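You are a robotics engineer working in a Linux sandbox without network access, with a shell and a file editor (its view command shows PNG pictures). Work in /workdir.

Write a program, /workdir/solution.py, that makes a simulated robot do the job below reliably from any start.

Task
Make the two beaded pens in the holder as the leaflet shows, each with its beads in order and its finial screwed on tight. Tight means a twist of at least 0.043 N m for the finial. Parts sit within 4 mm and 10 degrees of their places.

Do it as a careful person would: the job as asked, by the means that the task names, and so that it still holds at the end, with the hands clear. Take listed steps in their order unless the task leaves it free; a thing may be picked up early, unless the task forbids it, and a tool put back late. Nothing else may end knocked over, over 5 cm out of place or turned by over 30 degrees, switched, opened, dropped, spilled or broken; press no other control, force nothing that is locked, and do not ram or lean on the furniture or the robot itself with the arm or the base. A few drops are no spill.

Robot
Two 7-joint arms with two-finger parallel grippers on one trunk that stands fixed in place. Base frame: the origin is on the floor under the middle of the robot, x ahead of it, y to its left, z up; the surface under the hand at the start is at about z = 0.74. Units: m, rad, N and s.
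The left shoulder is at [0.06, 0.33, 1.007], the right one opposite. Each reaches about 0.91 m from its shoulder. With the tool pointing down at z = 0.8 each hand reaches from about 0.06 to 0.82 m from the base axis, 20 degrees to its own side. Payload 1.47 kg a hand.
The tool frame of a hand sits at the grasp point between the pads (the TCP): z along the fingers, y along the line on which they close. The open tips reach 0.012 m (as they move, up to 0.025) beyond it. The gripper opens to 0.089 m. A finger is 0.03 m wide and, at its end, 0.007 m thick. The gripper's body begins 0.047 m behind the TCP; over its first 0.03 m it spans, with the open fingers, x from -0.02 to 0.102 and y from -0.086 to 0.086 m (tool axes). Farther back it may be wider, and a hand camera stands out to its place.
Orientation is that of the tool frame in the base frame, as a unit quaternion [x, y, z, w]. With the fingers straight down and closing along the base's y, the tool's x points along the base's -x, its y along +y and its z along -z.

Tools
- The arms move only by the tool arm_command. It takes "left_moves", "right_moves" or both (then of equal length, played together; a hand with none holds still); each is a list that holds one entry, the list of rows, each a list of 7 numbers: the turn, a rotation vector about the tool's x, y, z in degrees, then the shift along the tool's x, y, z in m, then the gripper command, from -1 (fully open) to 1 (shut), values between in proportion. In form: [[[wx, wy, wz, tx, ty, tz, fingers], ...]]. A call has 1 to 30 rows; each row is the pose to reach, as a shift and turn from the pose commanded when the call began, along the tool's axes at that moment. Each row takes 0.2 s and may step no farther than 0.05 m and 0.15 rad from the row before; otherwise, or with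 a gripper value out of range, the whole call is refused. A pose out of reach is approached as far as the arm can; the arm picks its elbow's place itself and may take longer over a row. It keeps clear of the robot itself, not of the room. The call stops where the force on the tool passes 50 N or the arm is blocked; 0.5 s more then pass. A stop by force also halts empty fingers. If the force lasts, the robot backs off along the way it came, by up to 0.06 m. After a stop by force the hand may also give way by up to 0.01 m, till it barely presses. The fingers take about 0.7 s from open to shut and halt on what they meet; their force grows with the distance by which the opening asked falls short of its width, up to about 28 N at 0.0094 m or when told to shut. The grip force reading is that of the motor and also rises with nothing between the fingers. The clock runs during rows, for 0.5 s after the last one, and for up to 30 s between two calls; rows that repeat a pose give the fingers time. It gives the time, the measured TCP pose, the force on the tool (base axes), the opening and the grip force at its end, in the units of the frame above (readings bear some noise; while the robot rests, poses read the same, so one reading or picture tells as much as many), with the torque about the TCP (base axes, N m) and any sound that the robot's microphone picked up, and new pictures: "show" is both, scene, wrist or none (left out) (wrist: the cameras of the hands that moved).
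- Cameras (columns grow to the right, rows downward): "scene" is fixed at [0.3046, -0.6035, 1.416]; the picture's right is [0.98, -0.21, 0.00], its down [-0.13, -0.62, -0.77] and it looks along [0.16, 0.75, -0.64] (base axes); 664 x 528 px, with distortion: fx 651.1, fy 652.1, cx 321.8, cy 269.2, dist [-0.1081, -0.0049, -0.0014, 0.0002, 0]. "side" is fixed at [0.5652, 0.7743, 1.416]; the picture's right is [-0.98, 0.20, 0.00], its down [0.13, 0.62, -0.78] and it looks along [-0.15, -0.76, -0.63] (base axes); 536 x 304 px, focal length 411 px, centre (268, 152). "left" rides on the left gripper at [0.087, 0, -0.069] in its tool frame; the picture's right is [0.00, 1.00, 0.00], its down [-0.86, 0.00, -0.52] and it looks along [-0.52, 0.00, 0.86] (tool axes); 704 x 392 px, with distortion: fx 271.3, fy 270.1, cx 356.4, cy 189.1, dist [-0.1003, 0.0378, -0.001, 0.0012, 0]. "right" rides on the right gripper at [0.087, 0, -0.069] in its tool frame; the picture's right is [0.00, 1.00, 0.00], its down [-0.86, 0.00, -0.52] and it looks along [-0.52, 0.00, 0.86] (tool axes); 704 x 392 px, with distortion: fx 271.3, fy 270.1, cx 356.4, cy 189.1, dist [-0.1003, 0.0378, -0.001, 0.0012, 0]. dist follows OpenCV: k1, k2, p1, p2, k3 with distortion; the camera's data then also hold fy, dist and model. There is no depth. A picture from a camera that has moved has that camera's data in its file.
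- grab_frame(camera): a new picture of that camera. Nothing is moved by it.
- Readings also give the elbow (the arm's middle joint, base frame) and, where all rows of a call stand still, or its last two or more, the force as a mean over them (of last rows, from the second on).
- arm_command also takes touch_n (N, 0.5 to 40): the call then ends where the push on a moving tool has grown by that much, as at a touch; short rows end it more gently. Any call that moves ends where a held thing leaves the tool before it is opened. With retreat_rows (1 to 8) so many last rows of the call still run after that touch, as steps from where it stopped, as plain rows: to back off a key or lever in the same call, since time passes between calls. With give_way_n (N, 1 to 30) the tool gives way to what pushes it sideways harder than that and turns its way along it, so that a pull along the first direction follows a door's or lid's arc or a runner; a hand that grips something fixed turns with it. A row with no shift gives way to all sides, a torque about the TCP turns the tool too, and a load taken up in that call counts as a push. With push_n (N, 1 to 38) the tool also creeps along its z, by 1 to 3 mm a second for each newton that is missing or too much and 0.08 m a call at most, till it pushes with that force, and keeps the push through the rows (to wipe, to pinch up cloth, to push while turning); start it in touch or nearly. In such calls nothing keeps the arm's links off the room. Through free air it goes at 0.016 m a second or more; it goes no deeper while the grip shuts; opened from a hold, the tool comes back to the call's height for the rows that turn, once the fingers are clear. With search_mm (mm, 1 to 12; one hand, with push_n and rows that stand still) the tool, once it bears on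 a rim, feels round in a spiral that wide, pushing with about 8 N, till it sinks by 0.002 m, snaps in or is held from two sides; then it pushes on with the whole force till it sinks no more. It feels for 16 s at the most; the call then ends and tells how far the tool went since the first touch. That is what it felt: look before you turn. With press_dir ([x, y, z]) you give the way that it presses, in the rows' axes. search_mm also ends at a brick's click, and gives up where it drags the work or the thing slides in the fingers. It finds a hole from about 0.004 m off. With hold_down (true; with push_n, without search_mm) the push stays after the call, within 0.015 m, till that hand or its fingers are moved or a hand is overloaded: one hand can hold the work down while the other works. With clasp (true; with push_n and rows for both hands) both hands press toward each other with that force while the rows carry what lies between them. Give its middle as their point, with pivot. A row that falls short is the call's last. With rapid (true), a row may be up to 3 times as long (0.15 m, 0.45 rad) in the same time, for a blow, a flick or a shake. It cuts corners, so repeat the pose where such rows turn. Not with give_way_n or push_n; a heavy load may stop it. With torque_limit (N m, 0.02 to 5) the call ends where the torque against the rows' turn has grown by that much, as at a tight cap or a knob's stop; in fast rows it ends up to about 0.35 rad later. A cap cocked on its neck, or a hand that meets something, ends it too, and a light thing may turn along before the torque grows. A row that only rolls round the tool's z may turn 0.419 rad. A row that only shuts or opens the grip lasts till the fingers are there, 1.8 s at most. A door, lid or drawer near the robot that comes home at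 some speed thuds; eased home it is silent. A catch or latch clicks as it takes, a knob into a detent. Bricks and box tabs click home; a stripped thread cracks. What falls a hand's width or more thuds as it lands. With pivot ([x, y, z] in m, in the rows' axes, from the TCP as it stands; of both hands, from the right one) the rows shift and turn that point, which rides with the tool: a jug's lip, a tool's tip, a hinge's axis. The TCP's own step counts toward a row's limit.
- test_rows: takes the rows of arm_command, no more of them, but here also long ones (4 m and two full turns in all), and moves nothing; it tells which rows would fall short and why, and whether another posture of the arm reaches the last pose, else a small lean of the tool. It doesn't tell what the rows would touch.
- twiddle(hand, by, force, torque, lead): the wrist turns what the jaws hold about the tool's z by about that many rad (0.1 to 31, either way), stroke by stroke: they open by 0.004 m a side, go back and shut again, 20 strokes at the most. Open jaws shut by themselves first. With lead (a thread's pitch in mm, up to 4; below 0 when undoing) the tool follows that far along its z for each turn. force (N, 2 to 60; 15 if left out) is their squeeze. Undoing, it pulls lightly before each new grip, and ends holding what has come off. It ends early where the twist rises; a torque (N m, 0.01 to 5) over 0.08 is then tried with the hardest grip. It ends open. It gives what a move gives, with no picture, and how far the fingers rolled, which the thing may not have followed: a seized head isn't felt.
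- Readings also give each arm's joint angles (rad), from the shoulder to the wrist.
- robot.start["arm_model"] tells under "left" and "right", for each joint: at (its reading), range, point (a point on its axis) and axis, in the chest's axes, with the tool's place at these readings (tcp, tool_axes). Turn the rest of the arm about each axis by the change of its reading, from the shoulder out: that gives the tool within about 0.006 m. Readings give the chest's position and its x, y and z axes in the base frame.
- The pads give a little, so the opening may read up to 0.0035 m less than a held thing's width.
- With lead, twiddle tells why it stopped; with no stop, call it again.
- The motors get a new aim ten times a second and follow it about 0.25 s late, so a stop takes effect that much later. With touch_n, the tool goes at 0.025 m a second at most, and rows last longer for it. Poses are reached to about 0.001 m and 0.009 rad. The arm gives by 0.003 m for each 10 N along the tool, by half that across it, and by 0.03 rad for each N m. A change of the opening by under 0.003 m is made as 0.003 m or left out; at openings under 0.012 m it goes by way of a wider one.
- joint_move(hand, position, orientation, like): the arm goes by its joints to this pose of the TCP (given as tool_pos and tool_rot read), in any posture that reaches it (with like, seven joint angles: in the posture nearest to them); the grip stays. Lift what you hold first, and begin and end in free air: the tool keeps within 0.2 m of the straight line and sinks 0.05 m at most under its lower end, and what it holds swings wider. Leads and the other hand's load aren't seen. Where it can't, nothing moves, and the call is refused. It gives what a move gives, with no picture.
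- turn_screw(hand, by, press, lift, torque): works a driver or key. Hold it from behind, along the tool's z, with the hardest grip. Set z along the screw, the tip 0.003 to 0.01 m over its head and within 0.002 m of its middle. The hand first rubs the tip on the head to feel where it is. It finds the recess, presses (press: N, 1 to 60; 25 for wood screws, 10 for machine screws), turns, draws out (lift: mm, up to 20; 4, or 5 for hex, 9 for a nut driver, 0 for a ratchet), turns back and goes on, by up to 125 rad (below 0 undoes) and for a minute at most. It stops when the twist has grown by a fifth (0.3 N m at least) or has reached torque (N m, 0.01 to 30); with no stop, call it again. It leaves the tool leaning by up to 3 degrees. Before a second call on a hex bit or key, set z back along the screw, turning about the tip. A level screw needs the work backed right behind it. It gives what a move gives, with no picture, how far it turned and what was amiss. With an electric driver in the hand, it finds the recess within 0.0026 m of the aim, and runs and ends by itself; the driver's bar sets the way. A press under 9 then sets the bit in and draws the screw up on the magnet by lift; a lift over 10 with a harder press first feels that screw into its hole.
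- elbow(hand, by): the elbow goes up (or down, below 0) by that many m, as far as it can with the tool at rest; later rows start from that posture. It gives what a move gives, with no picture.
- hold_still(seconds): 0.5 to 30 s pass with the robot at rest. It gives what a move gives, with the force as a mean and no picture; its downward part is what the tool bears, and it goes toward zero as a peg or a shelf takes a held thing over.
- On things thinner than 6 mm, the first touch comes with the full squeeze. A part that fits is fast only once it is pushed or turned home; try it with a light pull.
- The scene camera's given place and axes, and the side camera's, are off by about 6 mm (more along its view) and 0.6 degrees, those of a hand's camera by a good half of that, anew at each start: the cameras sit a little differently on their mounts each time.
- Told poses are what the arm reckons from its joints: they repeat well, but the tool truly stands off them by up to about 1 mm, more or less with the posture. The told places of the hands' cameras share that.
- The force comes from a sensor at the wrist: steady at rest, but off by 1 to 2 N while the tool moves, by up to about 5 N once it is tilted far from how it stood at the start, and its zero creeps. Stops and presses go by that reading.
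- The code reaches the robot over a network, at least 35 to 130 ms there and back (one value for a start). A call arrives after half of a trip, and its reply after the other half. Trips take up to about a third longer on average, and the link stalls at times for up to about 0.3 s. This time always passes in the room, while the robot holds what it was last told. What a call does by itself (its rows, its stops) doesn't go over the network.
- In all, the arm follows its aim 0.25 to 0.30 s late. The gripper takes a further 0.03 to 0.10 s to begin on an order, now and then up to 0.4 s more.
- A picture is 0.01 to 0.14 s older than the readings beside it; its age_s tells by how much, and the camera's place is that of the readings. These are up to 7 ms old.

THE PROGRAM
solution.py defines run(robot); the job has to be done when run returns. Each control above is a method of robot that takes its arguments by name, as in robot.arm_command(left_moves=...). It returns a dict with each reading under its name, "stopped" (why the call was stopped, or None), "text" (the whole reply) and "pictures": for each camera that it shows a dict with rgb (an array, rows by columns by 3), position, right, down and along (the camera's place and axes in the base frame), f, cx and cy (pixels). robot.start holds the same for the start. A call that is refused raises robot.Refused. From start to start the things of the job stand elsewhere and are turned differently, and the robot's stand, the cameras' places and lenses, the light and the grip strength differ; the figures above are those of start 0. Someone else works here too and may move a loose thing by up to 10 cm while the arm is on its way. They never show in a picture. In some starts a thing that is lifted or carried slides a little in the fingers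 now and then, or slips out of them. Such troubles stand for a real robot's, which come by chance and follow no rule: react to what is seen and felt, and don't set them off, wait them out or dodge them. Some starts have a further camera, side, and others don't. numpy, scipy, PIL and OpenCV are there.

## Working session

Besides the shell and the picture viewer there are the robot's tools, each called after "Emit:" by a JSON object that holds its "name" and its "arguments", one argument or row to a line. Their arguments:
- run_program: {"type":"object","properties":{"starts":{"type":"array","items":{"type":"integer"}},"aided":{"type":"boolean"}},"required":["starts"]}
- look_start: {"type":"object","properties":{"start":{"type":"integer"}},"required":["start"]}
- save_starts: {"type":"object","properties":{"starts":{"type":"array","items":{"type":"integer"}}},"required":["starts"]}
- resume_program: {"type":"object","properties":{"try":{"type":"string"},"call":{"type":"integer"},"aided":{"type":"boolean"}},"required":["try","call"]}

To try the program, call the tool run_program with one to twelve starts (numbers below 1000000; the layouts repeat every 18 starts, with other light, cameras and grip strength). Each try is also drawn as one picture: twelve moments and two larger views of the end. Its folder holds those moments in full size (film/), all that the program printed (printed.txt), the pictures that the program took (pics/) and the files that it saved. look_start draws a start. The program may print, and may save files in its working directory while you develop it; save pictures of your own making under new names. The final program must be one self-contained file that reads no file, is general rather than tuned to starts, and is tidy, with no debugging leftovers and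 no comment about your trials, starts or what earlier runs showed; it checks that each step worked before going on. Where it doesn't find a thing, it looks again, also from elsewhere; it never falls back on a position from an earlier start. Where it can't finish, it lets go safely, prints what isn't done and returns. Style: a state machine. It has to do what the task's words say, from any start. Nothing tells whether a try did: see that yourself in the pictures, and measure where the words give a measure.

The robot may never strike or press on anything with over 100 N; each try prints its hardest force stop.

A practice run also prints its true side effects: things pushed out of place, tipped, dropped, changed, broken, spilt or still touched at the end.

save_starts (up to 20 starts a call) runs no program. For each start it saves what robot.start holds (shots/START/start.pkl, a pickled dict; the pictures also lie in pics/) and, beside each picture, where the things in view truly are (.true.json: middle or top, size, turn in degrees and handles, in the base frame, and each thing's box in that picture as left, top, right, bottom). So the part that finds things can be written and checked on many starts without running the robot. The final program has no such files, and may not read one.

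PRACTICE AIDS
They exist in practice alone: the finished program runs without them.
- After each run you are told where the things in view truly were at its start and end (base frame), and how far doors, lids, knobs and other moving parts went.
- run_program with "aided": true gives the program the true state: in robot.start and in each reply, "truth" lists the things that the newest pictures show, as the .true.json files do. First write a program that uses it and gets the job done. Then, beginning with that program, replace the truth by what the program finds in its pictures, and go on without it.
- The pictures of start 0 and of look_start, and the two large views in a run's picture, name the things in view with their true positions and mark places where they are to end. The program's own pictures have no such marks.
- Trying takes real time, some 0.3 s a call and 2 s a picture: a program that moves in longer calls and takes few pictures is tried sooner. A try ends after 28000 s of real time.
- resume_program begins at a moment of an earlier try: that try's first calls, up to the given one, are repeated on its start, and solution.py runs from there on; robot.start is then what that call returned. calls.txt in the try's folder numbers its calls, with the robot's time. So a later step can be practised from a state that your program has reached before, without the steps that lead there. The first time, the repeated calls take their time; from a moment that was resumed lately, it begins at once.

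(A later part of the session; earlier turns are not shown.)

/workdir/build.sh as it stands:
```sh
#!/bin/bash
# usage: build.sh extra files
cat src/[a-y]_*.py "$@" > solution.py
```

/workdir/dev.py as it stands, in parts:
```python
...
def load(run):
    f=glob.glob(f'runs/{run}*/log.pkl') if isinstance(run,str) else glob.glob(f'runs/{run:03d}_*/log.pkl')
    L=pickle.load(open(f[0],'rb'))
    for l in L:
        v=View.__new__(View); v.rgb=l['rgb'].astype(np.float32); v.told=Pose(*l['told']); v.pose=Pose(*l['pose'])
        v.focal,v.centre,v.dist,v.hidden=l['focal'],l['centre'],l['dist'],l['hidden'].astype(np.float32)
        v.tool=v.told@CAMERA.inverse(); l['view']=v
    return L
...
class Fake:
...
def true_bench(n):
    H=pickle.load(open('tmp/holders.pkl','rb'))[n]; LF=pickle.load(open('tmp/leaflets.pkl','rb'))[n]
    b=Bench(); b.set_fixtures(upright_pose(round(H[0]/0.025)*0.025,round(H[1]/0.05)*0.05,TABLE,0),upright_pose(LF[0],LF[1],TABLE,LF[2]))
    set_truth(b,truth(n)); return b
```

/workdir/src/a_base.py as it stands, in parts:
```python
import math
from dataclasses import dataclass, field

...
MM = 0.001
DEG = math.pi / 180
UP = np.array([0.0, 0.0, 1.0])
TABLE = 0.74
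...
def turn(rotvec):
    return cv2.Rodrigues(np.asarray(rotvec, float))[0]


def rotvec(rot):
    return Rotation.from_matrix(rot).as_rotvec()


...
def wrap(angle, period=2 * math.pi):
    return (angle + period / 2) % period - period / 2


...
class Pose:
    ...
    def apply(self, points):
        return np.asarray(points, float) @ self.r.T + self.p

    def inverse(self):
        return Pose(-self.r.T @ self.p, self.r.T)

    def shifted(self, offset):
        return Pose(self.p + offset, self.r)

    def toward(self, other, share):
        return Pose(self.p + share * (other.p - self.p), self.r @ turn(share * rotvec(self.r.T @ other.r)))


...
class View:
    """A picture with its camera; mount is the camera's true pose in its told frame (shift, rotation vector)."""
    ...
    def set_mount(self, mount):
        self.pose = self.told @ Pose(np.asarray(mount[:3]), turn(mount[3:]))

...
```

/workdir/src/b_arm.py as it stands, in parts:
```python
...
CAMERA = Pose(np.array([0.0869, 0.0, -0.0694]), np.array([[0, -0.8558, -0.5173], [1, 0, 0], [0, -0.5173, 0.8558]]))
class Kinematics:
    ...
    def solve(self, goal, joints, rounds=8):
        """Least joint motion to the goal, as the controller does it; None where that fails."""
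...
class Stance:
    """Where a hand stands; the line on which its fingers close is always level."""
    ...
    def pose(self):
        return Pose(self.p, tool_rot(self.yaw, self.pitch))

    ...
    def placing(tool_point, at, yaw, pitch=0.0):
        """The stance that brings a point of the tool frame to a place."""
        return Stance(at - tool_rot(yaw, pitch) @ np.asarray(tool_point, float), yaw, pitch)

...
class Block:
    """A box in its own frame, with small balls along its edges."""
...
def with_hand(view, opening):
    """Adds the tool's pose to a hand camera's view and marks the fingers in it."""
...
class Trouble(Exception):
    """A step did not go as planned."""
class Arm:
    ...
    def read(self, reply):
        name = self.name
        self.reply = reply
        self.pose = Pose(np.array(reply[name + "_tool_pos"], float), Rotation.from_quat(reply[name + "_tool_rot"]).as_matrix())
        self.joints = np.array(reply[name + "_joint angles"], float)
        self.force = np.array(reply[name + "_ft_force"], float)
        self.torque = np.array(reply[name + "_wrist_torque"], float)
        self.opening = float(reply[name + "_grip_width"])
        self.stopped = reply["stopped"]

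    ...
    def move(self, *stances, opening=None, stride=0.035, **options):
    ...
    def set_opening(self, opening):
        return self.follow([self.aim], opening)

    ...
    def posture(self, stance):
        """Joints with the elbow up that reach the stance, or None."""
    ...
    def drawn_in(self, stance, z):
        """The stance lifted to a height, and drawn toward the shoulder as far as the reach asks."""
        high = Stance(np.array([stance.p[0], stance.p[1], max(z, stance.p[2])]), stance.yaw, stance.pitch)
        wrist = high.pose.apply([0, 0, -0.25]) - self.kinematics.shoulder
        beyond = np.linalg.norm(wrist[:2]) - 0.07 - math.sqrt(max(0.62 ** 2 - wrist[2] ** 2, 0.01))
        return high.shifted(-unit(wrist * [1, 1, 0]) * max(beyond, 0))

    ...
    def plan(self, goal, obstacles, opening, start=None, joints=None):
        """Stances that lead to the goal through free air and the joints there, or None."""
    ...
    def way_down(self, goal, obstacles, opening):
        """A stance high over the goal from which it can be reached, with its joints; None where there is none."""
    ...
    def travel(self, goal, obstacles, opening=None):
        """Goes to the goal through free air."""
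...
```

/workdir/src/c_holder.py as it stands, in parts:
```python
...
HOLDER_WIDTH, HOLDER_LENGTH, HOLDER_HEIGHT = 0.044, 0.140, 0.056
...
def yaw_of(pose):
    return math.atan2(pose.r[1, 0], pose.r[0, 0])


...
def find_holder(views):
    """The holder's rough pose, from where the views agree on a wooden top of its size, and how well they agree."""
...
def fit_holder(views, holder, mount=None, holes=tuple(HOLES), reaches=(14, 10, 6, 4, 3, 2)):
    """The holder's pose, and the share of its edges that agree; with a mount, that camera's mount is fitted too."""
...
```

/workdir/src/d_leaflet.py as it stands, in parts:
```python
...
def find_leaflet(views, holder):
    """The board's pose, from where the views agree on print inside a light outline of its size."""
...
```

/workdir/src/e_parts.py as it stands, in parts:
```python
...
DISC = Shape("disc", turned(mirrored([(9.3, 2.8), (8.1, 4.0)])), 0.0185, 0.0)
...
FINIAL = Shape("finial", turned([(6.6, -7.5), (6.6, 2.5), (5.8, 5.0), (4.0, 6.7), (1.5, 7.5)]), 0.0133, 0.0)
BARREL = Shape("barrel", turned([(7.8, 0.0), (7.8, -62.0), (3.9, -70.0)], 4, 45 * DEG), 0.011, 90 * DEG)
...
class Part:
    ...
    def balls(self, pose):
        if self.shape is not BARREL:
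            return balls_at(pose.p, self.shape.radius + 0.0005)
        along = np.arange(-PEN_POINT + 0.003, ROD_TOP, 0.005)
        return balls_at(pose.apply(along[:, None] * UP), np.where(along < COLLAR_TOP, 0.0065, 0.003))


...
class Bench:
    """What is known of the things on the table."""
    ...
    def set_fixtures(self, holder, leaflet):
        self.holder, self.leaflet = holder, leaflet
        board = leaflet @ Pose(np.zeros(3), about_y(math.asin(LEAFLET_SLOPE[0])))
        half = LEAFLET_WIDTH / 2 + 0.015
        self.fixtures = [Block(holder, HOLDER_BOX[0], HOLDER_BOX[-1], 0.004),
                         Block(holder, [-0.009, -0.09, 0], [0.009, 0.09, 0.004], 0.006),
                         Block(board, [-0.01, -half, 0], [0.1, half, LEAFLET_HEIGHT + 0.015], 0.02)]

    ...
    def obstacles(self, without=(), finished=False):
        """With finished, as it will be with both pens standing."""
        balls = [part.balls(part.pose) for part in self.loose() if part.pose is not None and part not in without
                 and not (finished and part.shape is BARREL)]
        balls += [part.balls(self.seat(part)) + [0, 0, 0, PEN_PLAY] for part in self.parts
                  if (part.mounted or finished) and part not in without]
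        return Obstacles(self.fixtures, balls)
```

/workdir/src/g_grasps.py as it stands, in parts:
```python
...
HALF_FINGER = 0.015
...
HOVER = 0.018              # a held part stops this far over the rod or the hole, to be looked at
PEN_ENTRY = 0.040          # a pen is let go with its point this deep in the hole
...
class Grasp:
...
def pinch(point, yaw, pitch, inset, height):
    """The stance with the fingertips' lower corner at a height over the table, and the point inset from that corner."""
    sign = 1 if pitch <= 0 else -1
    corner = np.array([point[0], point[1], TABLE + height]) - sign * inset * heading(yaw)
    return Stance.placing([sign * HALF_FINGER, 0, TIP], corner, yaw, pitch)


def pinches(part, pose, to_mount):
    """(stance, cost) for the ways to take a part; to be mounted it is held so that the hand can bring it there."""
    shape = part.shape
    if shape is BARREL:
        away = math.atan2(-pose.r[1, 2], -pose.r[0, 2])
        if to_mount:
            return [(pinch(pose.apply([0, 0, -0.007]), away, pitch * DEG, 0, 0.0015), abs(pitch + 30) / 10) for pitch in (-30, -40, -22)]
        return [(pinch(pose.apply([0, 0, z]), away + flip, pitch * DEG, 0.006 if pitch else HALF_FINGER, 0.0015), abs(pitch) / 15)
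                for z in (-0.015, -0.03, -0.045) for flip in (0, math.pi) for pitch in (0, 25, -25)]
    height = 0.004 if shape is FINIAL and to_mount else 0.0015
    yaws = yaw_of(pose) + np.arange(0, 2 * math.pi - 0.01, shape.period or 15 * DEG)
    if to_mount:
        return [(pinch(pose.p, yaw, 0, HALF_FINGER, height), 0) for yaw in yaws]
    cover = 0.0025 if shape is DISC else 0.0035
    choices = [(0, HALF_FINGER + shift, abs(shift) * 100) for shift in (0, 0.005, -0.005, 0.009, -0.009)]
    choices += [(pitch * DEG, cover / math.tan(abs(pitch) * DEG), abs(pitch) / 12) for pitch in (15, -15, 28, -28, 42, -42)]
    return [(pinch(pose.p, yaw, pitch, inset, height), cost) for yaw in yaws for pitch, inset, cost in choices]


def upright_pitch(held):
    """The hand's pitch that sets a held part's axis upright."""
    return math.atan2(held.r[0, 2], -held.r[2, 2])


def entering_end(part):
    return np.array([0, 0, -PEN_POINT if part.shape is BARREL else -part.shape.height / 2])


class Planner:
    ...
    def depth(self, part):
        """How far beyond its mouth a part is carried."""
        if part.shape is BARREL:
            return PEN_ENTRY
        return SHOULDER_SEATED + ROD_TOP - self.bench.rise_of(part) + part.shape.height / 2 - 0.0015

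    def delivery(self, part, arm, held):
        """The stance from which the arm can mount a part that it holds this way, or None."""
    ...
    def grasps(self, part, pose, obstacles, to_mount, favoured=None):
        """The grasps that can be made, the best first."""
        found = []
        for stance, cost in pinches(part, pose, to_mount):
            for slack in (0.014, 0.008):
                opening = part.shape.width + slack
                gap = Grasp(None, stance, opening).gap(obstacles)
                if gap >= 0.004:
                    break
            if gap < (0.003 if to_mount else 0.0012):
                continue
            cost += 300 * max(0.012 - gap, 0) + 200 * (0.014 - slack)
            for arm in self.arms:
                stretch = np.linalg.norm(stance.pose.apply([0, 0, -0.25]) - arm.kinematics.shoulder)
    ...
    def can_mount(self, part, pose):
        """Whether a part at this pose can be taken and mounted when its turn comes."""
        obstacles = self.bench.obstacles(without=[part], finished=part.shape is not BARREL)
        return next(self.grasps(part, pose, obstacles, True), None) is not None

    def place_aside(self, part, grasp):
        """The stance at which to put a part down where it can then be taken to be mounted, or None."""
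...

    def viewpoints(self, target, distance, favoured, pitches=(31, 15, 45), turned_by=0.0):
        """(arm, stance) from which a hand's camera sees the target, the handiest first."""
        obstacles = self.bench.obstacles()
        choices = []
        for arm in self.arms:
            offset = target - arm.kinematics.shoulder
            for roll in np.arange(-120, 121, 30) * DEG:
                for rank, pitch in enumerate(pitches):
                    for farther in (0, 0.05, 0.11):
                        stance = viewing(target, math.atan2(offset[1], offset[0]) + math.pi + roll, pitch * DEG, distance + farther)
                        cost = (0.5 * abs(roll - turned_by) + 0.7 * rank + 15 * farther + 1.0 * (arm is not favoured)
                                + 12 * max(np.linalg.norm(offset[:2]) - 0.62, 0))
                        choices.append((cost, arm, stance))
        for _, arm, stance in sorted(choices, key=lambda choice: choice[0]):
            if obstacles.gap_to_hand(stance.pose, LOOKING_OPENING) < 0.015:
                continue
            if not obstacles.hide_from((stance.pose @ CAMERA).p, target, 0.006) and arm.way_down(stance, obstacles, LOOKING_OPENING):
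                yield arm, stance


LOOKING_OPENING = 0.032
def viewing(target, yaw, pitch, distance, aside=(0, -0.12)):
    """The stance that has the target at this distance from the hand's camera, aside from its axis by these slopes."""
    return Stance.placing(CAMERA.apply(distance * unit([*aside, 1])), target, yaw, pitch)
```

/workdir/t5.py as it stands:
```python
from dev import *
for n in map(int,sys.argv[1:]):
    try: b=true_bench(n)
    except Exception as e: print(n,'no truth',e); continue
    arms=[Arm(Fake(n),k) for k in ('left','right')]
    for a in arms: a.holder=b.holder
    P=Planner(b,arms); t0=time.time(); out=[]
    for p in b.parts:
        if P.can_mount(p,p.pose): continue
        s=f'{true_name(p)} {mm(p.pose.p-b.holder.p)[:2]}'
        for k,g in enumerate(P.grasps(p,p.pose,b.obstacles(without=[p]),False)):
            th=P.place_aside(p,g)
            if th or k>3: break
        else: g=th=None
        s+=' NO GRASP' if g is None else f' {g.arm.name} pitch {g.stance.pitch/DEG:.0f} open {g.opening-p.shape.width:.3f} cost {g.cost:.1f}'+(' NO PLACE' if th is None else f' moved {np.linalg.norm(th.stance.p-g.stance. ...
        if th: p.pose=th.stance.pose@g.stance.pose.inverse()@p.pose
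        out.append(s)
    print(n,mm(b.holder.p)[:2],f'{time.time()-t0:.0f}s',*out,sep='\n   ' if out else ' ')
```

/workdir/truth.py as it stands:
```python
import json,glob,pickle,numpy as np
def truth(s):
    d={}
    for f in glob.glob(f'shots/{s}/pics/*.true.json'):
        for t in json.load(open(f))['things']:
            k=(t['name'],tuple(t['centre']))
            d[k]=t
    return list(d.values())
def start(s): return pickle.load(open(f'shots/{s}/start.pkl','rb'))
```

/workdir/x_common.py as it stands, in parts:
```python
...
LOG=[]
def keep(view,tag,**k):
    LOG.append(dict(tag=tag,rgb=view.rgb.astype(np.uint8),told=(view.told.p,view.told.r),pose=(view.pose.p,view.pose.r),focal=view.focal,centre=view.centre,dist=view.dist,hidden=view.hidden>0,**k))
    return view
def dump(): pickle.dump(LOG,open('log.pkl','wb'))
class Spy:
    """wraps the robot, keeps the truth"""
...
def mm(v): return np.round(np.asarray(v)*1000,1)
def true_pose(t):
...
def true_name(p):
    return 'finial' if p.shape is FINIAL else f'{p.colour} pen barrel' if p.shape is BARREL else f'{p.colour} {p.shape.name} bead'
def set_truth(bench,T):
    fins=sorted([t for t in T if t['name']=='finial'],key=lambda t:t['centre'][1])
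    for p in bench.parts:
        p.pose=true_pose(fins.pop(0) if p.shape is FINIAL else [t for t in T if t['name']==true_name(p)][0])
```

View /workdir/tmp/a.png

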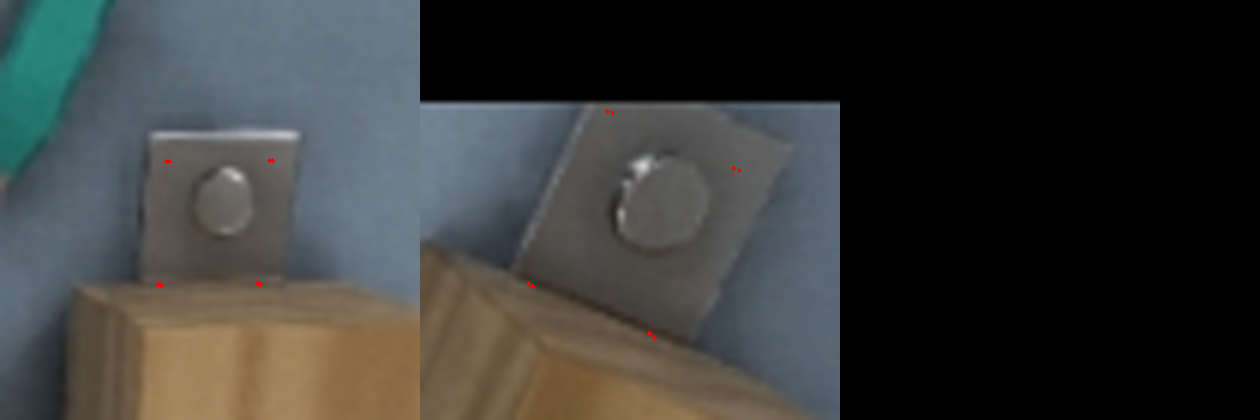

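```bash
cd /workdir && python - <<'E'
s=open('src/e_parts.py').read()
s=s.replace("""                         Block(holder, [-0.009, -0.09, 0], [0.009, 0.09, 0.004], 0.006),
""","""                         Block(holder, [-0.011, -0.092, -0.004], [0.011, 0.092, 0.0015], 0.004),
                         Block(holder, [-0.004, -0.086, -0.004], [0.004, 0.086, 0.0045], 0.004),
""")
open('src/e_parts.py','w').write(s)
s=open('src/g_grasps.py').read()
old=s[s.index("def pinches("):s.index("def upright_pitch")]
new='''def pinches(part, pose, to_mount, square):
    """(stance, width, cost) for the ways to take a part; to be mounted it is held so that the hand can bring it there."""
    shape = part.shape
    if shape is BARREL:
        away = math.atan2(-pose.r[1, 2], -pose.r[0, 2])
        if to_mount:
            return [(pinch(pose.apply([0, 0, -0.007]), away, pitch * DEG, 0, 0.0015), shape.width, abs(pitch + 30) / 10)
                    for pitch in (-30, -40, -22)]
        return [(pinch(pose.apply([0, 0, z]), away + flip, pitch * DEG, 0.006 if pitch else HALF_FINGER, 0.0015),
                 shape.width, abs(pitch) / 15)
                for z in (-0.015, -0.03, -0.045) for flip in (0, math.pi) for pitch in (0, 25, -25)]
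    any_yaw = list(square + np.arange(24) * 15 * DEG)
    yaws = list(yaw_of(pose) + np.arange(0, 2 * math.pi - 0.01, shape.period)) if shape.period else any_yaw
    if to_mount:
        return [(pinch(pose.p, yaw, 0, HALF_FINGER, 0.004 if shape is FINIAL else 0.0015), shape.width, 0) for yaw in yaws]
    cover, higher = (0.0025, 0.0035) if shape is DISC else (0.0035, 0.005)
    choices = [(0, HALF_FINGER + shift, height, 100 * abs(shift) + 400 * height)
               for shift in (0, 0.005, -0.005, 0.009, -0.009) for height in (0.0015, higher)]
    choices += [(pitch * DEG, cover / math.tan(abs(pitch) * DEG), 0.0015, 0.6 + abs(pitch) / 12) for pitch in (15, -15, 28, -28, 42, -42)]
    turns = [(yaw, shape.width, 0) for yaw in yaws]
    if shape.period:
        turns += [(yaw, 2 * shape.radius, 2.5) for yaw in any_yaw if abs(wrap(yaw - yaw_of(pose), shape.period)) < 0.3 * shape.period]
    return [(pinch(pose.p, yaw, pitch, inset, height), width, cost + askew)
            for yaw, width, askew in turns for pitch, inset, height, cost in choices]


'''
s=s.replace(old,new)
s=s.replace("for stance, cost in pinches(part, pose, to_mount):","for stance, width, cost in pinches(part, pose, to_mount, yaw_of(self.bench.holder)):")
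s=s.replace("opening = part.shape.width + slack","opening = width + slack")
open('src/g_grasps.py','w').write(s)
E
sed -i "s/    print(n,mm(b.holder.p).*/    print(n,f'{time.time()-t0:.0f}s',' | '.join(o for o in out if 'cost 1' not in o and 'cost 0' not in o))/" t5.py
python t5.py 0 1 2 3 4 5 6 7 8 > tmp/o1 2>&1 & python t5.py 9 10 11 12 13 14 15 16 17 > tmp/o2 2>&1; wait; cat tmp/o1 tmp/o2 | sed 's/ open 0.014//g; s/ bead//g'
```

```text
0 1s 
1 2s yellow cube [-49. -97.] right pitch 0 open 0.008 cost 4.4 moved 0.05
2 1s 
3 1s pink disc [ 46. -65.] right pitch 0 cost 2.1 moved 0.05
4 2s pink disc [ 209. -271.] right pitch 15 cost 3.5 moved 0.15 | finial [ 73. -46.] right pitch 0 cost 2.1 moved 0.15
5 2s white disc [33. 33.] left pitch 0 open 0.008 cost 6.2 moved 0.08
6 2s finial [62.  2.] right pitch 0 cost 2.9 moved 0.05 | finial [193. 167.] left pitch 15 cost 3.7 moved 0.11
7 1s 
8 2s black disc [ 33. -30.] right pitch 0 open 0.008 cost 6.7 moved 0.12 | white disc [150.   6.] left pitch 15 cost 3.8 moved 0.25
9 2s white disc [43. 92.] left pitch 0 cost 2.1 moved 0.11 | finial [162. -26.] right pitch 15 cost 4.0 moved 0.13
10 2s teal disc [-22. -80.] NO GRASP | purple hexagon [-41. 104.] left pitch 0 cost 2.3 moved 0.06
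11 3s green cube [ 90. 198.] left pitch 0 cost 3.3 moved 0.09 | teal disc [ 157. -192.] right pitch 42 cost 7.2 moved 0.20
12 2s green cube [ 64. -14.] left pitch -42 cost 7.2 moved 0.16
13 2s green cube [107. 340.] left pitch 0 cost 2.6 moved 0.13 | pink disc [ 208. -201.] right pitch 15 cost 3.5 moved 0.16
14 1s 
15 1s 
16 2s purple hexagon [160. 336.] left pitch 0 cost 2.4 moved 0.10
17 2s purple hexagon [126. -54.] right pitch 15 cost 4.1 moved 0.27 | finial [126.  96.] left pitch 15 cost 3.6 moved 0.21
```

```bash
cd /workdir && cat > t6.py <<'E'
from dev import *
for n,k in ((10,8),(12,2)):
    b=true_bench(n); p=b.parts[k]; ob=b.obstacles(without=[p])
    print(n,p,mm(p.pose.p-b.holder.p),yaw_of(p.pose)/DEG,[(true_name(q),mm(q.pose.p-p.pose.p)[:2]) for q in b.parts if q is not p and ob and q.balls(q.pose).size and np.linalg.norm(q.balls(q.pose)[:,:3]-p.pose.p,axis=1).min()<0.05])
    R=[(Grasp(None,s,w+0.008).gap(ob),round(s.yaw/DEG),round(s.pitch/DEG),round(c,1)) for s,w,c in pinches(p,p.pose,False,0)]
    print([(round(r[0]*1000,1),*r[1:]) for r in sorted(R,reverse=True)[:8]])
E
python t6.py
```

```text
10 teal disc (right pen) [-22. -80.   4.] 108.0 []
[(0.0, 45, 0, 2.3), (0.0, 225, 0, 2.3), (-0.0, 210, 0, 2.3), (-0.0, 30, 0, 2.3), (-0.1, 240, 15, 1.9), (-0.1, 225, 42, 4.1), (-0.1, 225, 28, 2.9), (-0.1, 225, 15, 1.9)]
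12 green cube (right pen) [ 64. -14.   7.] 133.0 [('pink disc bead', array([ -3., -39.]))]
[(11.6, 403, 42, 4.1), (11.4, 223, -42, 4.1), (11.2, 45, 42, 6.6), (11.1, 225, -42, 6.6), (9.1, 30, 42, 6.6), (8.8, 210, -42, 6.6), (6.5, 403, 28, 2.9), (6.5, 223, -28, 2.9)]
```

```bash
cd /workdir && sed -i 's/for shift in (0, 0.005, -0.005, 0.009, -0.009) for height/for shift in (0, 0.005, -0.005, 0.009, -0.009, 0.0115, -0.0115) for height/; s|0.6 + abs(pitch) / 12)|0.6 + (pitch / 18) ** 2)|' src/g_grasps.py && python t5.py 10 12 && cat > src/h_job.py <<'E'


# ---------------------------------------------------------------- the job

FINIAL_PITCH_MM = 0.8
RUN_DOWN_TORQUE, FINAL_TORQUE = 0.08, 0.1
MOST_TRIES = 10
SURVEY_TARGETS = {"left": [(0.40, 0.27), (0.64, 0.27), (0.64, 0.05), (0.40, 0.05)],
                  "right": [(0.40, -0.36), (0.66, -0.36), (0.64, -0.14), (0.40, -0.14)]}


class State(Enum):
    SURVEY = auto()
    CALIBRATE = auto()
    CHOOSE = auto()
    LOCATE = auto()
    PICK = auto()
    SET_ASIDE = auto()
    ALIGN = auto()
    INSERT = auto()
    THREAD = auto()
    START_FINIAL = auto()
    TIGHTEN = auto()
    VERIFY = auto()
    RECOVER = auto()
    FINISH = auto()
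    DONE = auto()


class Job:
    def __init__(self, robot):
        self.robot = robot
        self.arms = [Arm(robot, "left"), Arm(robot, "right")]
        self.bench = Bench()
        self.planner = Planner(self.bench, self.arms)
        self.eyes = Eyes(self.bench)
        self.arm = None          # the arm at work; the other one is parked
        self.part = None         # the part being dealt with
        self.held = None         # its pose in the tool's frame
        self.aside = None        # where it is to be put down, if it cannot be mounted from where it lay
        self.target = None       # the stance that has it just over its hole or rod
        self.cleared = set()
        self.views = []

    def run(self):
        state = State.SURVEY
        while state is not State.DONE:
            try:
                state = getattr(self, state.name.lower())()
            except (Trouble, self.robot.Refused) as trouble:
                print(f"{state.name.lower()}, {self.part or 'at the start'}: {trouble}")
                state = {State.RECOVER: State.FINISH, State.FINISH: State.DONE}.get(state, State.RECOVER)
        undone = [str(part) for part in self.bench.loose()]
        print("Not done: " + ", ".join(undone) if undone else "Both pens are made.")

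    # -- shared moves

    def park(self):
        arm = self.arm
        arm.travel(Stance(np.array([0.32, -0.48 * arm.side, 1.03]), -100 * DEG * arm.side), self.bench.obstacles(), LOOKING_OPENING)

    def use(self, arm):
        if self.arm not in (None, arm):
            self.park()
        self.arm = arm

    def look_at(self, target, distance, **options):
        for arm, stance in self.planner.viewpoints(target, distance, self.arm, **options):
            self.use(arm)
            arm.travel(stance, self.bench.obstacles(), LOOKING_OPENING)
            return arm.look()
        raise Trouble("no hand can get a view")

    def check_grip(self):
        if not -0.003 < self.arm.opening - self.part.shape.width < 0.003:
            raise Trouble(f"the fingers stand at {self.arm.opening / MM:.1f} mm")

    def let_go(self, slack=0.012):
        self.arm.set_opening(self.part.shape.width + slack)
        self.arm.load, self.held = np.zeros((0, 4)), None

    # -- states

    def survey(self):
        start = self.robot.start
        self.views = [with_hand(View(picture), start[name + "_grip_width"]) if name in SURVEY_TARGETS else View(picture)
                      for name, picture in start["pictures"].items()]
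        holder, _ = find_holder(self.views[:3])
        self.bench.set_fixtures(holder, find_leaflet(self.views[:3], holder))
        self.arm = self.arms[1]
        self.park()
        self.arm = None
        return State.CALIBRATE

    def calibrate(self):
        bench = self.bench
        self.views = []
        for arm in self.arms:
            self.use(arm)
            obstacles = bench.obstacles()
            close = []
            for x, y in SURVEY_TARGETS[arm.name]:
                target = np.array([x, y, TABLE])
                offset = target - arm.kinematics.shoulder
                stance = viewing(target, math.atan2(offset[1], offset[0]) + math.pi, 33 * DEG, 0.28)
                arm.travel(stance, obstacles, LOOKING_OPENING)
                self.views.append(arm.look())
            offset = bench.holder.p - arm.kinematics.shoulder
            facing = math.atan2(offset[1], offset[0]) + math.pi
            for roll, distance, pitch, aside in ((-125, 0.17, 0, (0, -0.05)), (-60, 0.26, 0, (0.35, -0.15)), (10, 0.17, 10, (-0.2, -0.05)),
                                                 (70, 0.24, 15, (-0.3, -0.2)), (130, 0.19, -10, (0.2, -0.1))):
                stance = arm.drawn_in(viewing(bench.holder.apply(HOLDER_HEIGHT * UP), facing - arm.side * roll * DEG, pitch * DEG, distance, aside), 0)
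                if arm.way_down(stance, obstacles, LOOKING_OPENING):
                    arm.travel(stance, obstacles)
                    close.append(arm.look())
            arm.holder, arm.mount, share = fit_holder(close, bench.holder, np.zeros(6))
            print(arm.name, "holder", mm(arm.holder.p), round(yaw_of(arm.holder) / DEG, 2), mm(arm.mount), round(share, 2), len(close))
            for view in self.views[-4:]:
                view.set_mount(arm.mount)
            self.views += close
            bench.set_fixtures(arm.holder, bench.leaflet)
        self.eyes.find_parts(self.views)
        return State.CHOOSE

    def choose(self):
        """Parts that the standing pens would hem in are moved first; then the leaflet's order holds."""
        loose = self.bench.loose()
        if not loose:
            return State.FINISH
        self.part = loose[0]
        if self.part.shape is BARREL:
            for part in loose:
                if part.shape is BARREL or part.pose is None or part.tries >= 3:
                    continue
                if np.linalg.norm(part.pose.p - self.bench.holder.p) < 0.15 and not self.planner.can_mount(part, part.pose):
                    self.part = part
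                    break
        self.part.tries += 1
        return State.LOCATE if self.part.tries <= MOST_TRIES else State.FINISH

    def locate(self):
        part = self.part
        middle = part.pose.apply([0, 0, -0.02]) if part.shape is BARREL else part.pose.p
        view = self.look_at(middle, 0.2)
        if not self.eyes.locate(view, part):
            raise Trouble("it is not where it was")
        return State.PICK

    def pick(self):
        part, bench = self.part, self.bench
        obstacles = bench.obstacles(without=[part])
        grasp, self.aside = None, None
        if part is bench.loose()[0]:
            grasp = next(self.planner.grasps(part, part.pose, obstacles, True, self.arm), None)
        elif self.planner.can_mount(part, part.pose):
            return State.CHOOSE
        if grasp is None:
            for grasp in islice(self.planner.grasps(part, part.pose, obstacles, False, self.arm), 6):
                self.aside = self.planner.place_aside(part, grasp)
                if self.aside:
                    break
            else:
                raise Trouble("there is no way to take it")
        if grasp.arm is not self.arm:
            self.use(grasp.arm)
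        arm = grasp.arm
        arm.travel(grasp.above, bench.obstacles(), grasp.opening)
        if not self.eyes.still_there(arm.look(), part):
            raise Trouble("it has moved")
        arm.move(grasp.stance.toward(grasp.above, 0.3), touch_n=5)
        if not arm.move(grasp.stance, stride=0.002, touch_n=4):
            if arm.pose.p[2] > grasp.stance.p[2] + 0.002:
                raise Trouble("the fingers met something")
            arm.move(arm.stance.shifted(0.001 * UP))
        self.held = arm.pose.inverse() @ part.pose
        self.held.p[1] = 0
        arm.set_opening(0)
        self.check_grip()
        arm.move(grasp.above)
        self.check_grip()
        arm.load = part.balls(self.held)
        return State.SET_ASIDE if self.aside else State.ALIGN

    def set_aside(self):
        arm, part, there = self.arm, self.part, self.aside
        arm.travel(there.above, self.bench.obstacles(without=[part]))
        self.check_grip()
        arm.look()
        arm.move(there.stance.toward(there.above, 0.25))
        arm.move(there.stance, stride=0.002, touch_n=3)
        part.pose = arm.pose @ self.held
        self.let_go()
        arm.move(there.above)
        return State.CHOOSE

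    def align(self):
        arm, part = self.arm, self.part
        stance = self.planner.delivery(part, arm, self.held)
        if stance is None:
            raise Trouble("it cannot be brought to its place")
        arm.travel(stance, self.bench.obstacles(without=[part]))
        self.check_grip()
        view = arm.look()
        self.held = self.eyes.in_hand(view, part, self.held)
        mouth = self.planner.mouth(part, arm)
        if part.shape is not BARREL:
            mouth = self.eyes.rod_top(view, part, mouth)
        self.target = Stance.placing(self.held.apply(entering_end(part)), mouth, stance.yaw, upright_pitch(self.held))
        return {"barrel": State.INSERT, "finial": State.START_FINIAL}.get(part.shape.name, State.THREAD)

    def insert(self):
        arm = self.arm
        arm.move(self.target.shifted(0.004 * UP))
        if not arm.move(self.target.shifted(-PEN_ENTRY * UP), stride=0.002, touch_n=6):
            raise Trouble("it does not go into the hole")
        self.let_go(0.018)
        self.part.mounted = True
        here = arm.stance
        arm.move(here.shifted(-0.06 * here.pose.r[:, 2]))
        return State.VERIFY

    def thread(self):
        arm, part = self.arm, self.part
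        for dx, dy in FEELING:
            over = self.target.shifted(self.target.pose.r @ [dx, dy, 0])
            arm.move(over.shifted(0.003 * UP))
            if arm.move(over.shifted(-0.008 * UP), stride=0.001, touch_n=2.5):
                break
            print("miss", mm(arm.pose.p - over.p), arm.force)
            arm.move(over.shifted(0.003 * UP))
        else:
            raise Trouble("it does not go onto the rod")
        if not arm.move(over.shifted(-self.planner.depth(part) * UP), stride=0.004, touch_n=4):
            print("early", mm(arm.pose.p - over.p), arm.force)
        self.let_go()
        part.mounted = True
        arm.move(over.shifted(HOVER * UP))
        return State.VERIFY

    def start_finial(self):
        arm = self.arm
        for dx, dy in FEELING:
            over = self.target.shifted(self.target.pose.r @ [dx, dy, 0])
            arm.move(over.shifted(0.003 * UP))
            touched = not arm.move(over.shifted(-0.005 * UP), stride=0.001, touch_n=2)
            print("finial", touched, mm(arm.pose.p - over.p), arm.force)
            low, before = arm.stance, arm.look()
            arm.move(low.shifted(0.003 * UP))
            if touched and self.eyes.pen_follows(before, arm.look(), self.part):
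                arm.move(low, stride=0.001, touch_n=3)
                self.target = low
                return State.TIGHTEN
        raise Trouble("it does not take on the rod")

    def tighten(self):
        arm, part = self.arm, self.part
        rolled = 0.0
        while rolled < 55:
            arm.read(self.robot.twiddle(hand=arm.name, by=14, force=20, torque=RUN_DOWN_TORQUE, lead=FINIAL_PITCH_MM))
            rolled += arm.reply["fingers rolled"]
            arm.aim, arm.asked_opening = arm.pose, arm.opening
            arm.load, self.held = np.zeros((0, 4)), None
            print("rolled", round(rolled, 1), mm(arm.pose.p - self.target.p), round(wrap(arm.stance.yaw - self.target.yaw), 2), arm.stopped)
            if arm.stopped:
                break
            arm.move(self.target.shifted(-rolled / (2 * math.pi) * FINIAL_PITCH_MM * MM * UP))
        arm.read(self.robot.twiddle(hand=arm.name, by=2, force=20, torque=FINAL_TORQUE, lead=FINIAL_PITCH_MM))
        arm.aim, arm.asked_opening = arm.pose, arm.opening
        print("final", arm.reply["fingers rolled"], arm.stopped)
        part.mounted = True
        arm.move(arm.stance.shifted(0.025 * UP))
        return State.VERIFY

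    def verify(self):
        if not self.eyes.is_mounted(self.arm.look(), self.part, self.arm.holder):
            self.part.mounted = False
            raise Trouble("it is not in its place")
        return State.CHOOSE

    def recover(self):
        arm = self.arm
        if self.held is not None and not arm.lost_load:
            arm.move(arm.stance.shifted(0.02 * UP))
        self.let_go(0.018)
        here = arm.stance
        arm.move(here.shifted(-0.04 * here.pose.r[:, 2]))
        self.eyes.search(self, self.part)
        return State.CHOOSE

    def finish(self):
        self.park()
        return State.DONE


FEELING = MM * np.array([(0, 0), (2.2, 0), (-2.2, 0), (0, 2.2), (0, -2.2), (4.4, 0), (-4.4, 0), (2.2, 2.2), (-2.2, -2.2), (2.2, -2.2), (-2.2, 2.2)])
E
sed -i 's/^from dataclasses import dataclass, field/from dataclasses import dataclass, field\nfrom enum import Enum, auto\nfrom itertools import islice/' src/a_base.py
cat > x6.py <<'E'
class Eyes:
    """truth-based"""
    def __init__(s,bench): s.bench=bench
    def T(s,part,near=None):
        c=[t for t in ROBOT.latest if t['name']==true_name(part)]
        if not c: return None
        if part.shape is FINIAL:
            ref=near if near is not None else part.pose.p
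            c=[t for t in c if near is not None or t['centre'][2]<0.88]
            c.sort(key=lambda t:np.linalg.norm(np.array(t['centre'])-ref))
        return c[0] if c else None
    def find_parts(s,views): set_truth(s.bench,ROBOT.first)
    def locate(s,view,part):
        t=s.T(part)
        if t is None: return False
        p=true_pose(t)
        if np.linalg.norm(p.p-part.pose.p)>0.003: print('MOVED',part,mm(part.pose.p),t['centre'],t['tilt'],ROBOT.clock)
        if t['tilt']>20 and part.shape is not BARREL: print('TIPPED',t); part.tries=99; return False
        part.pose=p; return True
    def still_there(s,view,part):
        t=s.T(part)
        return t is None or np.linalg.norm(true_pose(t).p-part.pose.p)<0.002
    def in_hand(s,view,part,held):
        a=JOB.arm; t=s.T(part,a.pose.apply(held.p)); now=a.pose.inverse()@true_pose(t)
        d=now.p-held.p
        if np.linalg.norm(d)>0.0018 or t['tilt']>2: print('SLID',part,mm(d),t['tilt'],ROBOT.clock)
        return Pose(now.p,held.r) if np.linalg.norm(d)>0.0018 else held
    def rod_top(s,view,part,mouth):
        pen=s.bench.pen(part.side); below=pen[pen.index(part)-1]
        if below.shape is BARREL: return mouth
        t=s.T(below); return np.array([*t['centre'][:2],mouth[2]]) if t else mouth
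    def pen_follows(s,a,b,part):
        t=s.T(s.bench.pen(part.side)[-2]); return t['centre'][2]>s.bench.seat(s.bench.pen(part.side)[-2]).p[2]+0.0012
    def is_mounted(s,view,part,holder):
        seat=s.bench.seat(part); t=s.T(part,seat.p)
        if t is None: return False
        d=true_pose(t).p-seat.p
        if np.linalg.norm(d)>0.004: print('OFF',part,mm(d),t['tilt'])
        return np.linalg.norm(d)<0.005
    def search(s,job,part):
        for k in range(2):
            v=job.look_at(np.array([*(part.pose.p[:2] if k else job.arm.pose.p[:2]),TABLE]),0.3)
            t=s.T(part)
            if t: print('FOUND',t['centre'],t['tilt'],t['yaw']); part.pose=true_pose(t); return
_look=Arm.look
def look(s):
    v=_look(s)
    keep(v,STATE[0],arm=s.name,part=JOB.part and JOB.bench.parts.index(JOB.part),truth=getattr(ROBOT,'latest',None),opening=s.opening,tool=(s.pose.p,s.pose.r),clock=ROBOT.clock,
         held=JOB.held and (JOB.held.p.copy(),JOB.held.r),holder=s.holder and (s.holder.p,s.holder.r),mounted=[p.mounted for p in JOB.bench.parts],
         poses=[p.pose and (p.pose.p,p.pose.r) for p in JOB.bench.parts],mount=s.mount,leaflet=(JOB.bench.leaflet.p,JOB.bench.leaflet.r) if JOB.bench.holder else None)
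    LOG[-1]['rgb']=cv2.imencode('.png',LOG[-1]['rgb'])[1]; LOG[-1]['hidden']=np.packbits(LOG[-1]['hidden'])
    return v
Arm.look=look
STATE=['']
def _wrap(name):
    f=getattr(Job,name)
    def g(s): STATE[0]=name; return f(s)
    setattr(Job,name,g)
for _s in State:
    if _s is not State.DONE: _wrap(_s.name.lower())
def run(robot):
    global ROBOT,JOB
    ROBOT=Spy(robot); ROBOT.first=robot.start.get('truth')
    JOB=Job(ROBOT)
    try: JOB.run()
    finally: dump()
E
python - <<'E'
s=open('/workdir/dev.py').read()
s=s.replace("    for l in L:\n        v=View","    for l in L:\n        if l['rgb'].ndim<3: l['rgb']=cv2.imdecode(l['rgb'],1); l['hidden']=np.unpackbits(l['hidden'])[:392*704].reshape(392,704)\n        v=View")
open('/workdir/dev.py','w').write(s)
E
./build.sh x_common.py x6.py; python -c "import solution"; df -h /workdir | tail -1
```

```text
10 2s teal disc bead [-22. -80.] right pitch 0 open 0.008 cost 7.9 moved 0.06 | purple hexagon bead [-41. 104.] left pitch 0 open 0.014 cost 2.3 moved 0.06
12 2s green cube bead [ 64. -14.] left pitch -15 open 0.008 cost 7.0 moved 0.14
/dev/vda        252G  1.9G   80G   3% /
```

Emit:
{"name": "run_program", "arguments": {
  "starts": [0],
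  "aided": true
}}

```text
start 0: the program crashed; ended at 5 s after 1 calls; force stops 0; side effects: none; picture: runs/016_start0/film.png
truly, at the start (base frame, m): pink pen barrel middle [0.42, 0.194, 0.745], turned -129.0 degrees; red round bead middle [0.463, 0.089, 0.747], turned 17.0 degrees; white disc bead middle [0.617, -0.054, 0.744], turned 9.0 degrees; orange hexagon bead middle [0.476, 0.327, 0.747], turned -93.0 degrees; pink disc bead middle [0.424, -0.124, 0.744], turned 143.0 degrees; yellow cube bead middle [0.696, -0.148, 0.747], turned 20.0 degrees; teal pen barrel middle [0.533, -0.096, 0.745], turned 65.0 degrees; green cube bead middle [0.427, 0.01, 0.747], turned 23.0 degrees; black disc bead middle [0.62, -0.012, 0.744], turned 34.0 degrees; blue round bead middle [0.546, 0.196, 0.747], turned 90.0 degrees; teal disc bead middle [0.361, 0.082, 0.744], turned -134.0 degrees; purple hexagon bead middle [0.377, 0.036, 0.747], turned -165.0 degrees; finial middle [0.5, 0.188, 0.748], turned 13.0 degrees; finial middle [0.658, -0.033, 0.748], turned -125.0 degrees; leaflet middle [0.802, 0.167, 0.873], turned -85.0 degrees
truly, at the end (base frame, m): pink pen barrel middle [0.42, 0.194, 0.745], turned -129.0 degrees; red round bead middle [0.463, 0.089, 0.747], turned 17.0 degrees; white disc bead middle [0.617, -0.054, 0.744], turned 9.0 degrees; orange hexagon bead middle [0.476, 0.327, 0.747], turned -93.0 degrees; pink disc bead middle [0.424, -0.124, 0.744], turned 143.0 degrees; yellow cube bead middle [0.696, -0.148, 0.747], turned 20.0 degrees; teal pen barrel middle [0.533, -0.096, 0.745], turned 65.0 degrees; green cube bead middle [0.427, 0.01, 0.747], turned 23.0 degrees; black disc bead middle [0.62, -0.012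, 0.744], turned 34.0 degrees; blue round bead middle [0.546, 0.196, 0.747], turned 90.0 degrees; teal disc bead middle [0.361, 0.082, 0.744], turned -134.0 degrees; purple hexagon bead middle [0.377, 0.036, 0.747], turned -165.0 degrees; finial middle [0.5, 0.188, 0.748], turned 13.0 degrees; finial middle [0.658, -0.033, 0.748], turned -125.0 degrees
calibrate, at the start: there is no clear way for the left hand
Traceback (most recent call last):
  File "solution.py", line 1446, in run
    try: JOB.run()
         ~~~~~~~^^
  File "solution.py", line 1093, in run
    state = getattr(self, state.name.lower())()
  File "solution.py", line 1438, in g
    def g(s): STATE[0]=name; return f(s)
                                    ~^^^
  File "solution.py", line 1328, in recover
    self.let_go(0.018)
    ~~~~~~~~~~~^^^^^^^
  File "solution.py", line 1123, in let_go
    self.arm.set_opening(self.part.shape.width + slack)
                         ^^^^^^^^^^^^^^^
AttributeError: 'NoneType' object has no attribute 'shape'
```

```bash
cd /workdir && cat > sim.py <<'E'
# kinematic stand-in for the robot, to test planning and flow only
from dev import *
import io,contextlib
class Sim:
    class Refused(Exception): pass
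    def __init__(s,n,b):
        s.start=start(n); s.b=b; s.clock=0; s.A={k:Arm(Fake(n),k) for k in('left','right')}
        s.q={k:a.joints.copy() for k,a in s.A.items()}; s.pose={k:a.pose for k,a in s.A.items()}; s.w={k:0.0888 for k in s.A}; s.hold={k:None for k in s.A}; s.turned=0; s.jm=0
    def reply(s,stopped=None,**k):
        r=dict(stopped=stopped,clock=s.clock,**k)
        for h in s.A:
            r.update({h+'_tool_pos':s.pose[h].p,h+'_tool_rot':Rotation.from_matrix(s.pose[h].r).as_quat(),h+'_joint angles':s.q[h],h+'_ft_force':[0,0,0],h+'_wrist_torque':[0,0,0],h+'_grip_width':s.w[h]})
        return r
    def go(s,h,pose):
        s.pose[h]=pose
        if s.hold[h]: s.hold[h][0].pose=pose@s.hold[h][1]
    def arm_command(s,left_moves=None,right_moves=None,touch_n=None,**k):
        h='left' if left_moves else 'right'; rows=(left_moves or right_moves)[0]; base=s.pose[h]; prev=base; s.clock+=0.5
        for r in rows:
            goal=base@Pose(np.array(r[3:6]),turn(np.array(r[:3])*DEG))
            assert np.linalg.norm(goal.p-prev.p)<=0.05 and np.linalg.norm(rotvec(prev.r.T@goal.r))<=0.15
            prev=goal; s.clock+=0.2
            q=s.A[h].kinematics.solve(goal,s.q[h],30)
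            if q is None: print('   SIM short',h,mm(goal.p),np.round(s.q[h],2)); return s.reply()
            s.q[h]=q; s.go(h,goal)
            w=(1-r[6])/2*0.089
            if w<1e-4 and not s.hold[h]:
                c=goal.apply([0,0,0.02]); p=min(s.b.parts,key=lambda p:np.linalg.norm(p.balls(p.pose)[:,:3]-c,axis=1).min())
                s.hold[h]=(p,goal.inverse()@p.pose); s.w[h]=p.shape.width
            elif w>1e-4:
                if s.hold[h] and s.hold[h][0].pose.p[2]>0.8: p=s.hold[h][0]; p.pose=s.b.seat(p)
                s.hold[h]=None; s.w[h]=w
            if touch_n and s.hold[h] and s.hold[h][0].shape is FINIAL and 0.88<s.hold[h][0].pose.p[2]<0.8995: return s.reply('touch')
        return s.reply()
    def joint_move(s,hand,position,orientation,like):
        s.q[hand]=np.array(like); s.go(hand,Pose(np.array(position),Rotation.from_quat(orientation).as_matrix())); s.clock+=4; s.jm+=1; return s.reply()
    def twiddle(s,hand,by,**k):
        if s.hold[hand]: s.turned=0; p=s.hold[hand][0]; p.pose=s.b.seat(p)
        s.hold[hand]=None; s.w[hand]=0.02; d=min(by,38-s.turned); s.turned+=d
        return s.reply('twist' if d<by else None,**{'fingers rolled':d})
    def grab_frame(s,camera):
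        c=s.pose[camera]@CAMERA; p=dict(s.start['pictures'][camera]); p.update(position=c.p,right=c.r[:,0],down=c.r[:,1],along=c.r[:,2])
        return dict(pictures={camera:p})
class SimEyes:
    def __init__(s,bench): s.bench=bench
    def real(s,p): return WORLD.parts[s.bench.parts.index(p)]
    def __getattr__(s,n): return lambda *a,**k:True
    def find_parts(s,views):
        for p in s.bench.parts: p.pose=s.real(p).pose
    def locate(s,view,part): part.pose=s.real(part).pose; return True
    def in_hand(s,view,part,held): return held
    def rod_top(s,view,part,mouth): return mouth
def simulate(n,seed=None):
    global WORLD,Eyes,find_holder,find_leaflet,fit_holder
    import dev
    WORLD=true_bench(n); dev.Eyes=SimEyes
    dev.find_holder=lambda v:(WORLD.holder,0.7); dev.find_leaflet=lambda v,h:WORLD.leaflet; dev.fit_holder=lambda v,h,m=None,**k:(WORLD.holder,np.zeros(6),1.0)
    r=Sim(n,WORLD); j=Job(r); t0=time.time(); o=io.StringIO()
    with contextlib.redirect_stdout(o):
        try: j.run()
        except Exception as e:
            import traceback; print(traceback.format_exc()[-500:])
    L=[l for l in o.getvalue().split('\n') if l and not l.startswith(('rolled','fin','Both')) and not ('holder' in l and l.endswith('5'))]
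    print(n,f'clock {r.clock:.0f} cpu {time.time()-t0:.0f} jm {r.jm}',*[l[:150] for l in L[:4]],sep=' | ')
if __name__=='__main__':
    for n in sys.argv[1:]: simulate(int(n))
E
sed -i 's/self.arm.set_opening(self.part.shape.width + slack)/self.arm.set_opening((self.part.shape.width if self.part else 0.02) + slack)/' src/h_job.py
python sim.py 0 1
```

```text
0 | clock 5 cpu 0 jm 0 | calibrate, at the start: there is no clear way for the left hand | Traceback (most recent call last): |   File "/workdir/sim.py", line 60, in simulate |     try: j.run()
1 | clock 5 cpu 0 jm 0 | calibrate, at the start: there is no clear way for the left hand | Traceback (most recent call last): |   File "/workdir/sim.py", line 60, in simulate |     try: j.run()
```

```bash
cd /workdir && python - <<'E'
s=open('src/g_grasps.py').read()
s=s.replace("def viewpoints(self, target, distance, favoured, pitches=(31, 15, 45), turned_by=0.0):","def viewpoints(self, target, distance, favoured, pitches=(31, 15, 45, 0), turned_by=0.0, arms=None):")
s=s.replace("        for arm in self.arms:\n            offset = target","        for arm in arms or self.arms:\n            offset = target")
open('src/g_grasps.py','w').write(s)
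s=open('src/h_job.py').read()
old=s[s.index("                target = np.array([x, y, TABLE])"):s.index("            offset = bench.holder.p")]
s=s.replace(old,"                self.views.append(self.look_at(np.array([x, y, TABLE]), 0.28, arms=[arm]))\n")
open('src/h_job.py','w').write(s)
E
cat > t6.py <<'E'
from dev import *
b=true_bench(0); a=Arm(Fake(0),'left'); a.holder=b.holder; print(np.round(a.kinematics.limits,2).T)
for x,y in SURVEY_TARGETS['left']:
    t=np.array([x,y,TABLE]); o=t-a.kinematics.shoulder
    s=viewing(t,math.atan2(o[1],o[0])+math.pi,33*DEG,0.28); q=a.posture(s)
    print(mm(s.p),q is not None and np.round(q,2),a.way_down(s,b.obstacles(),0.03) is not None,a.plan(s,b.obstacles(),0.089) is not None)
E
python t6.py; python sim.py 0 1
```

```text
[[-3.05 -2.02 -3.05 -0.05 -3.05 -1.66 -3.05]
 [ 3.05  2.06  3.05  3.16  3.05  3.11  3.05]]
[323.8 283.4 911.3] False False False
[563.  278.  911.3] [ 0.1  -0.05 -0.    2.54  0.    0.07 -0.  ] True True
[570.3  83.6 911.3] [ 0.45  0.13  0.    2.32  0.    0.12 -0.  ] True True
[340.2  99.2 911.3] [ 0.69 -0.6  -0.    3.01  0.    0.16 -0.  ] True True
0 | clock 125 cpu 6 jm 3 | align, pink barrel (left pen): it cannot be brought to its place | pick, pink barrel (left pen): there is no way to take it | locate, pink barrel (left pen): no hand can get a view | locate, pink barrel (left pen): no hand can get a view
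1 | clock 143 cpu 8 jm 3 | align, pink barrel (left pen): it cannot be brought to its place | pick, pink barrel (left pen): there is no way to take it | locate, pink barrel (left pen): no hand can get a view | locate, pink barrel (left pen): no hand can get a view
```

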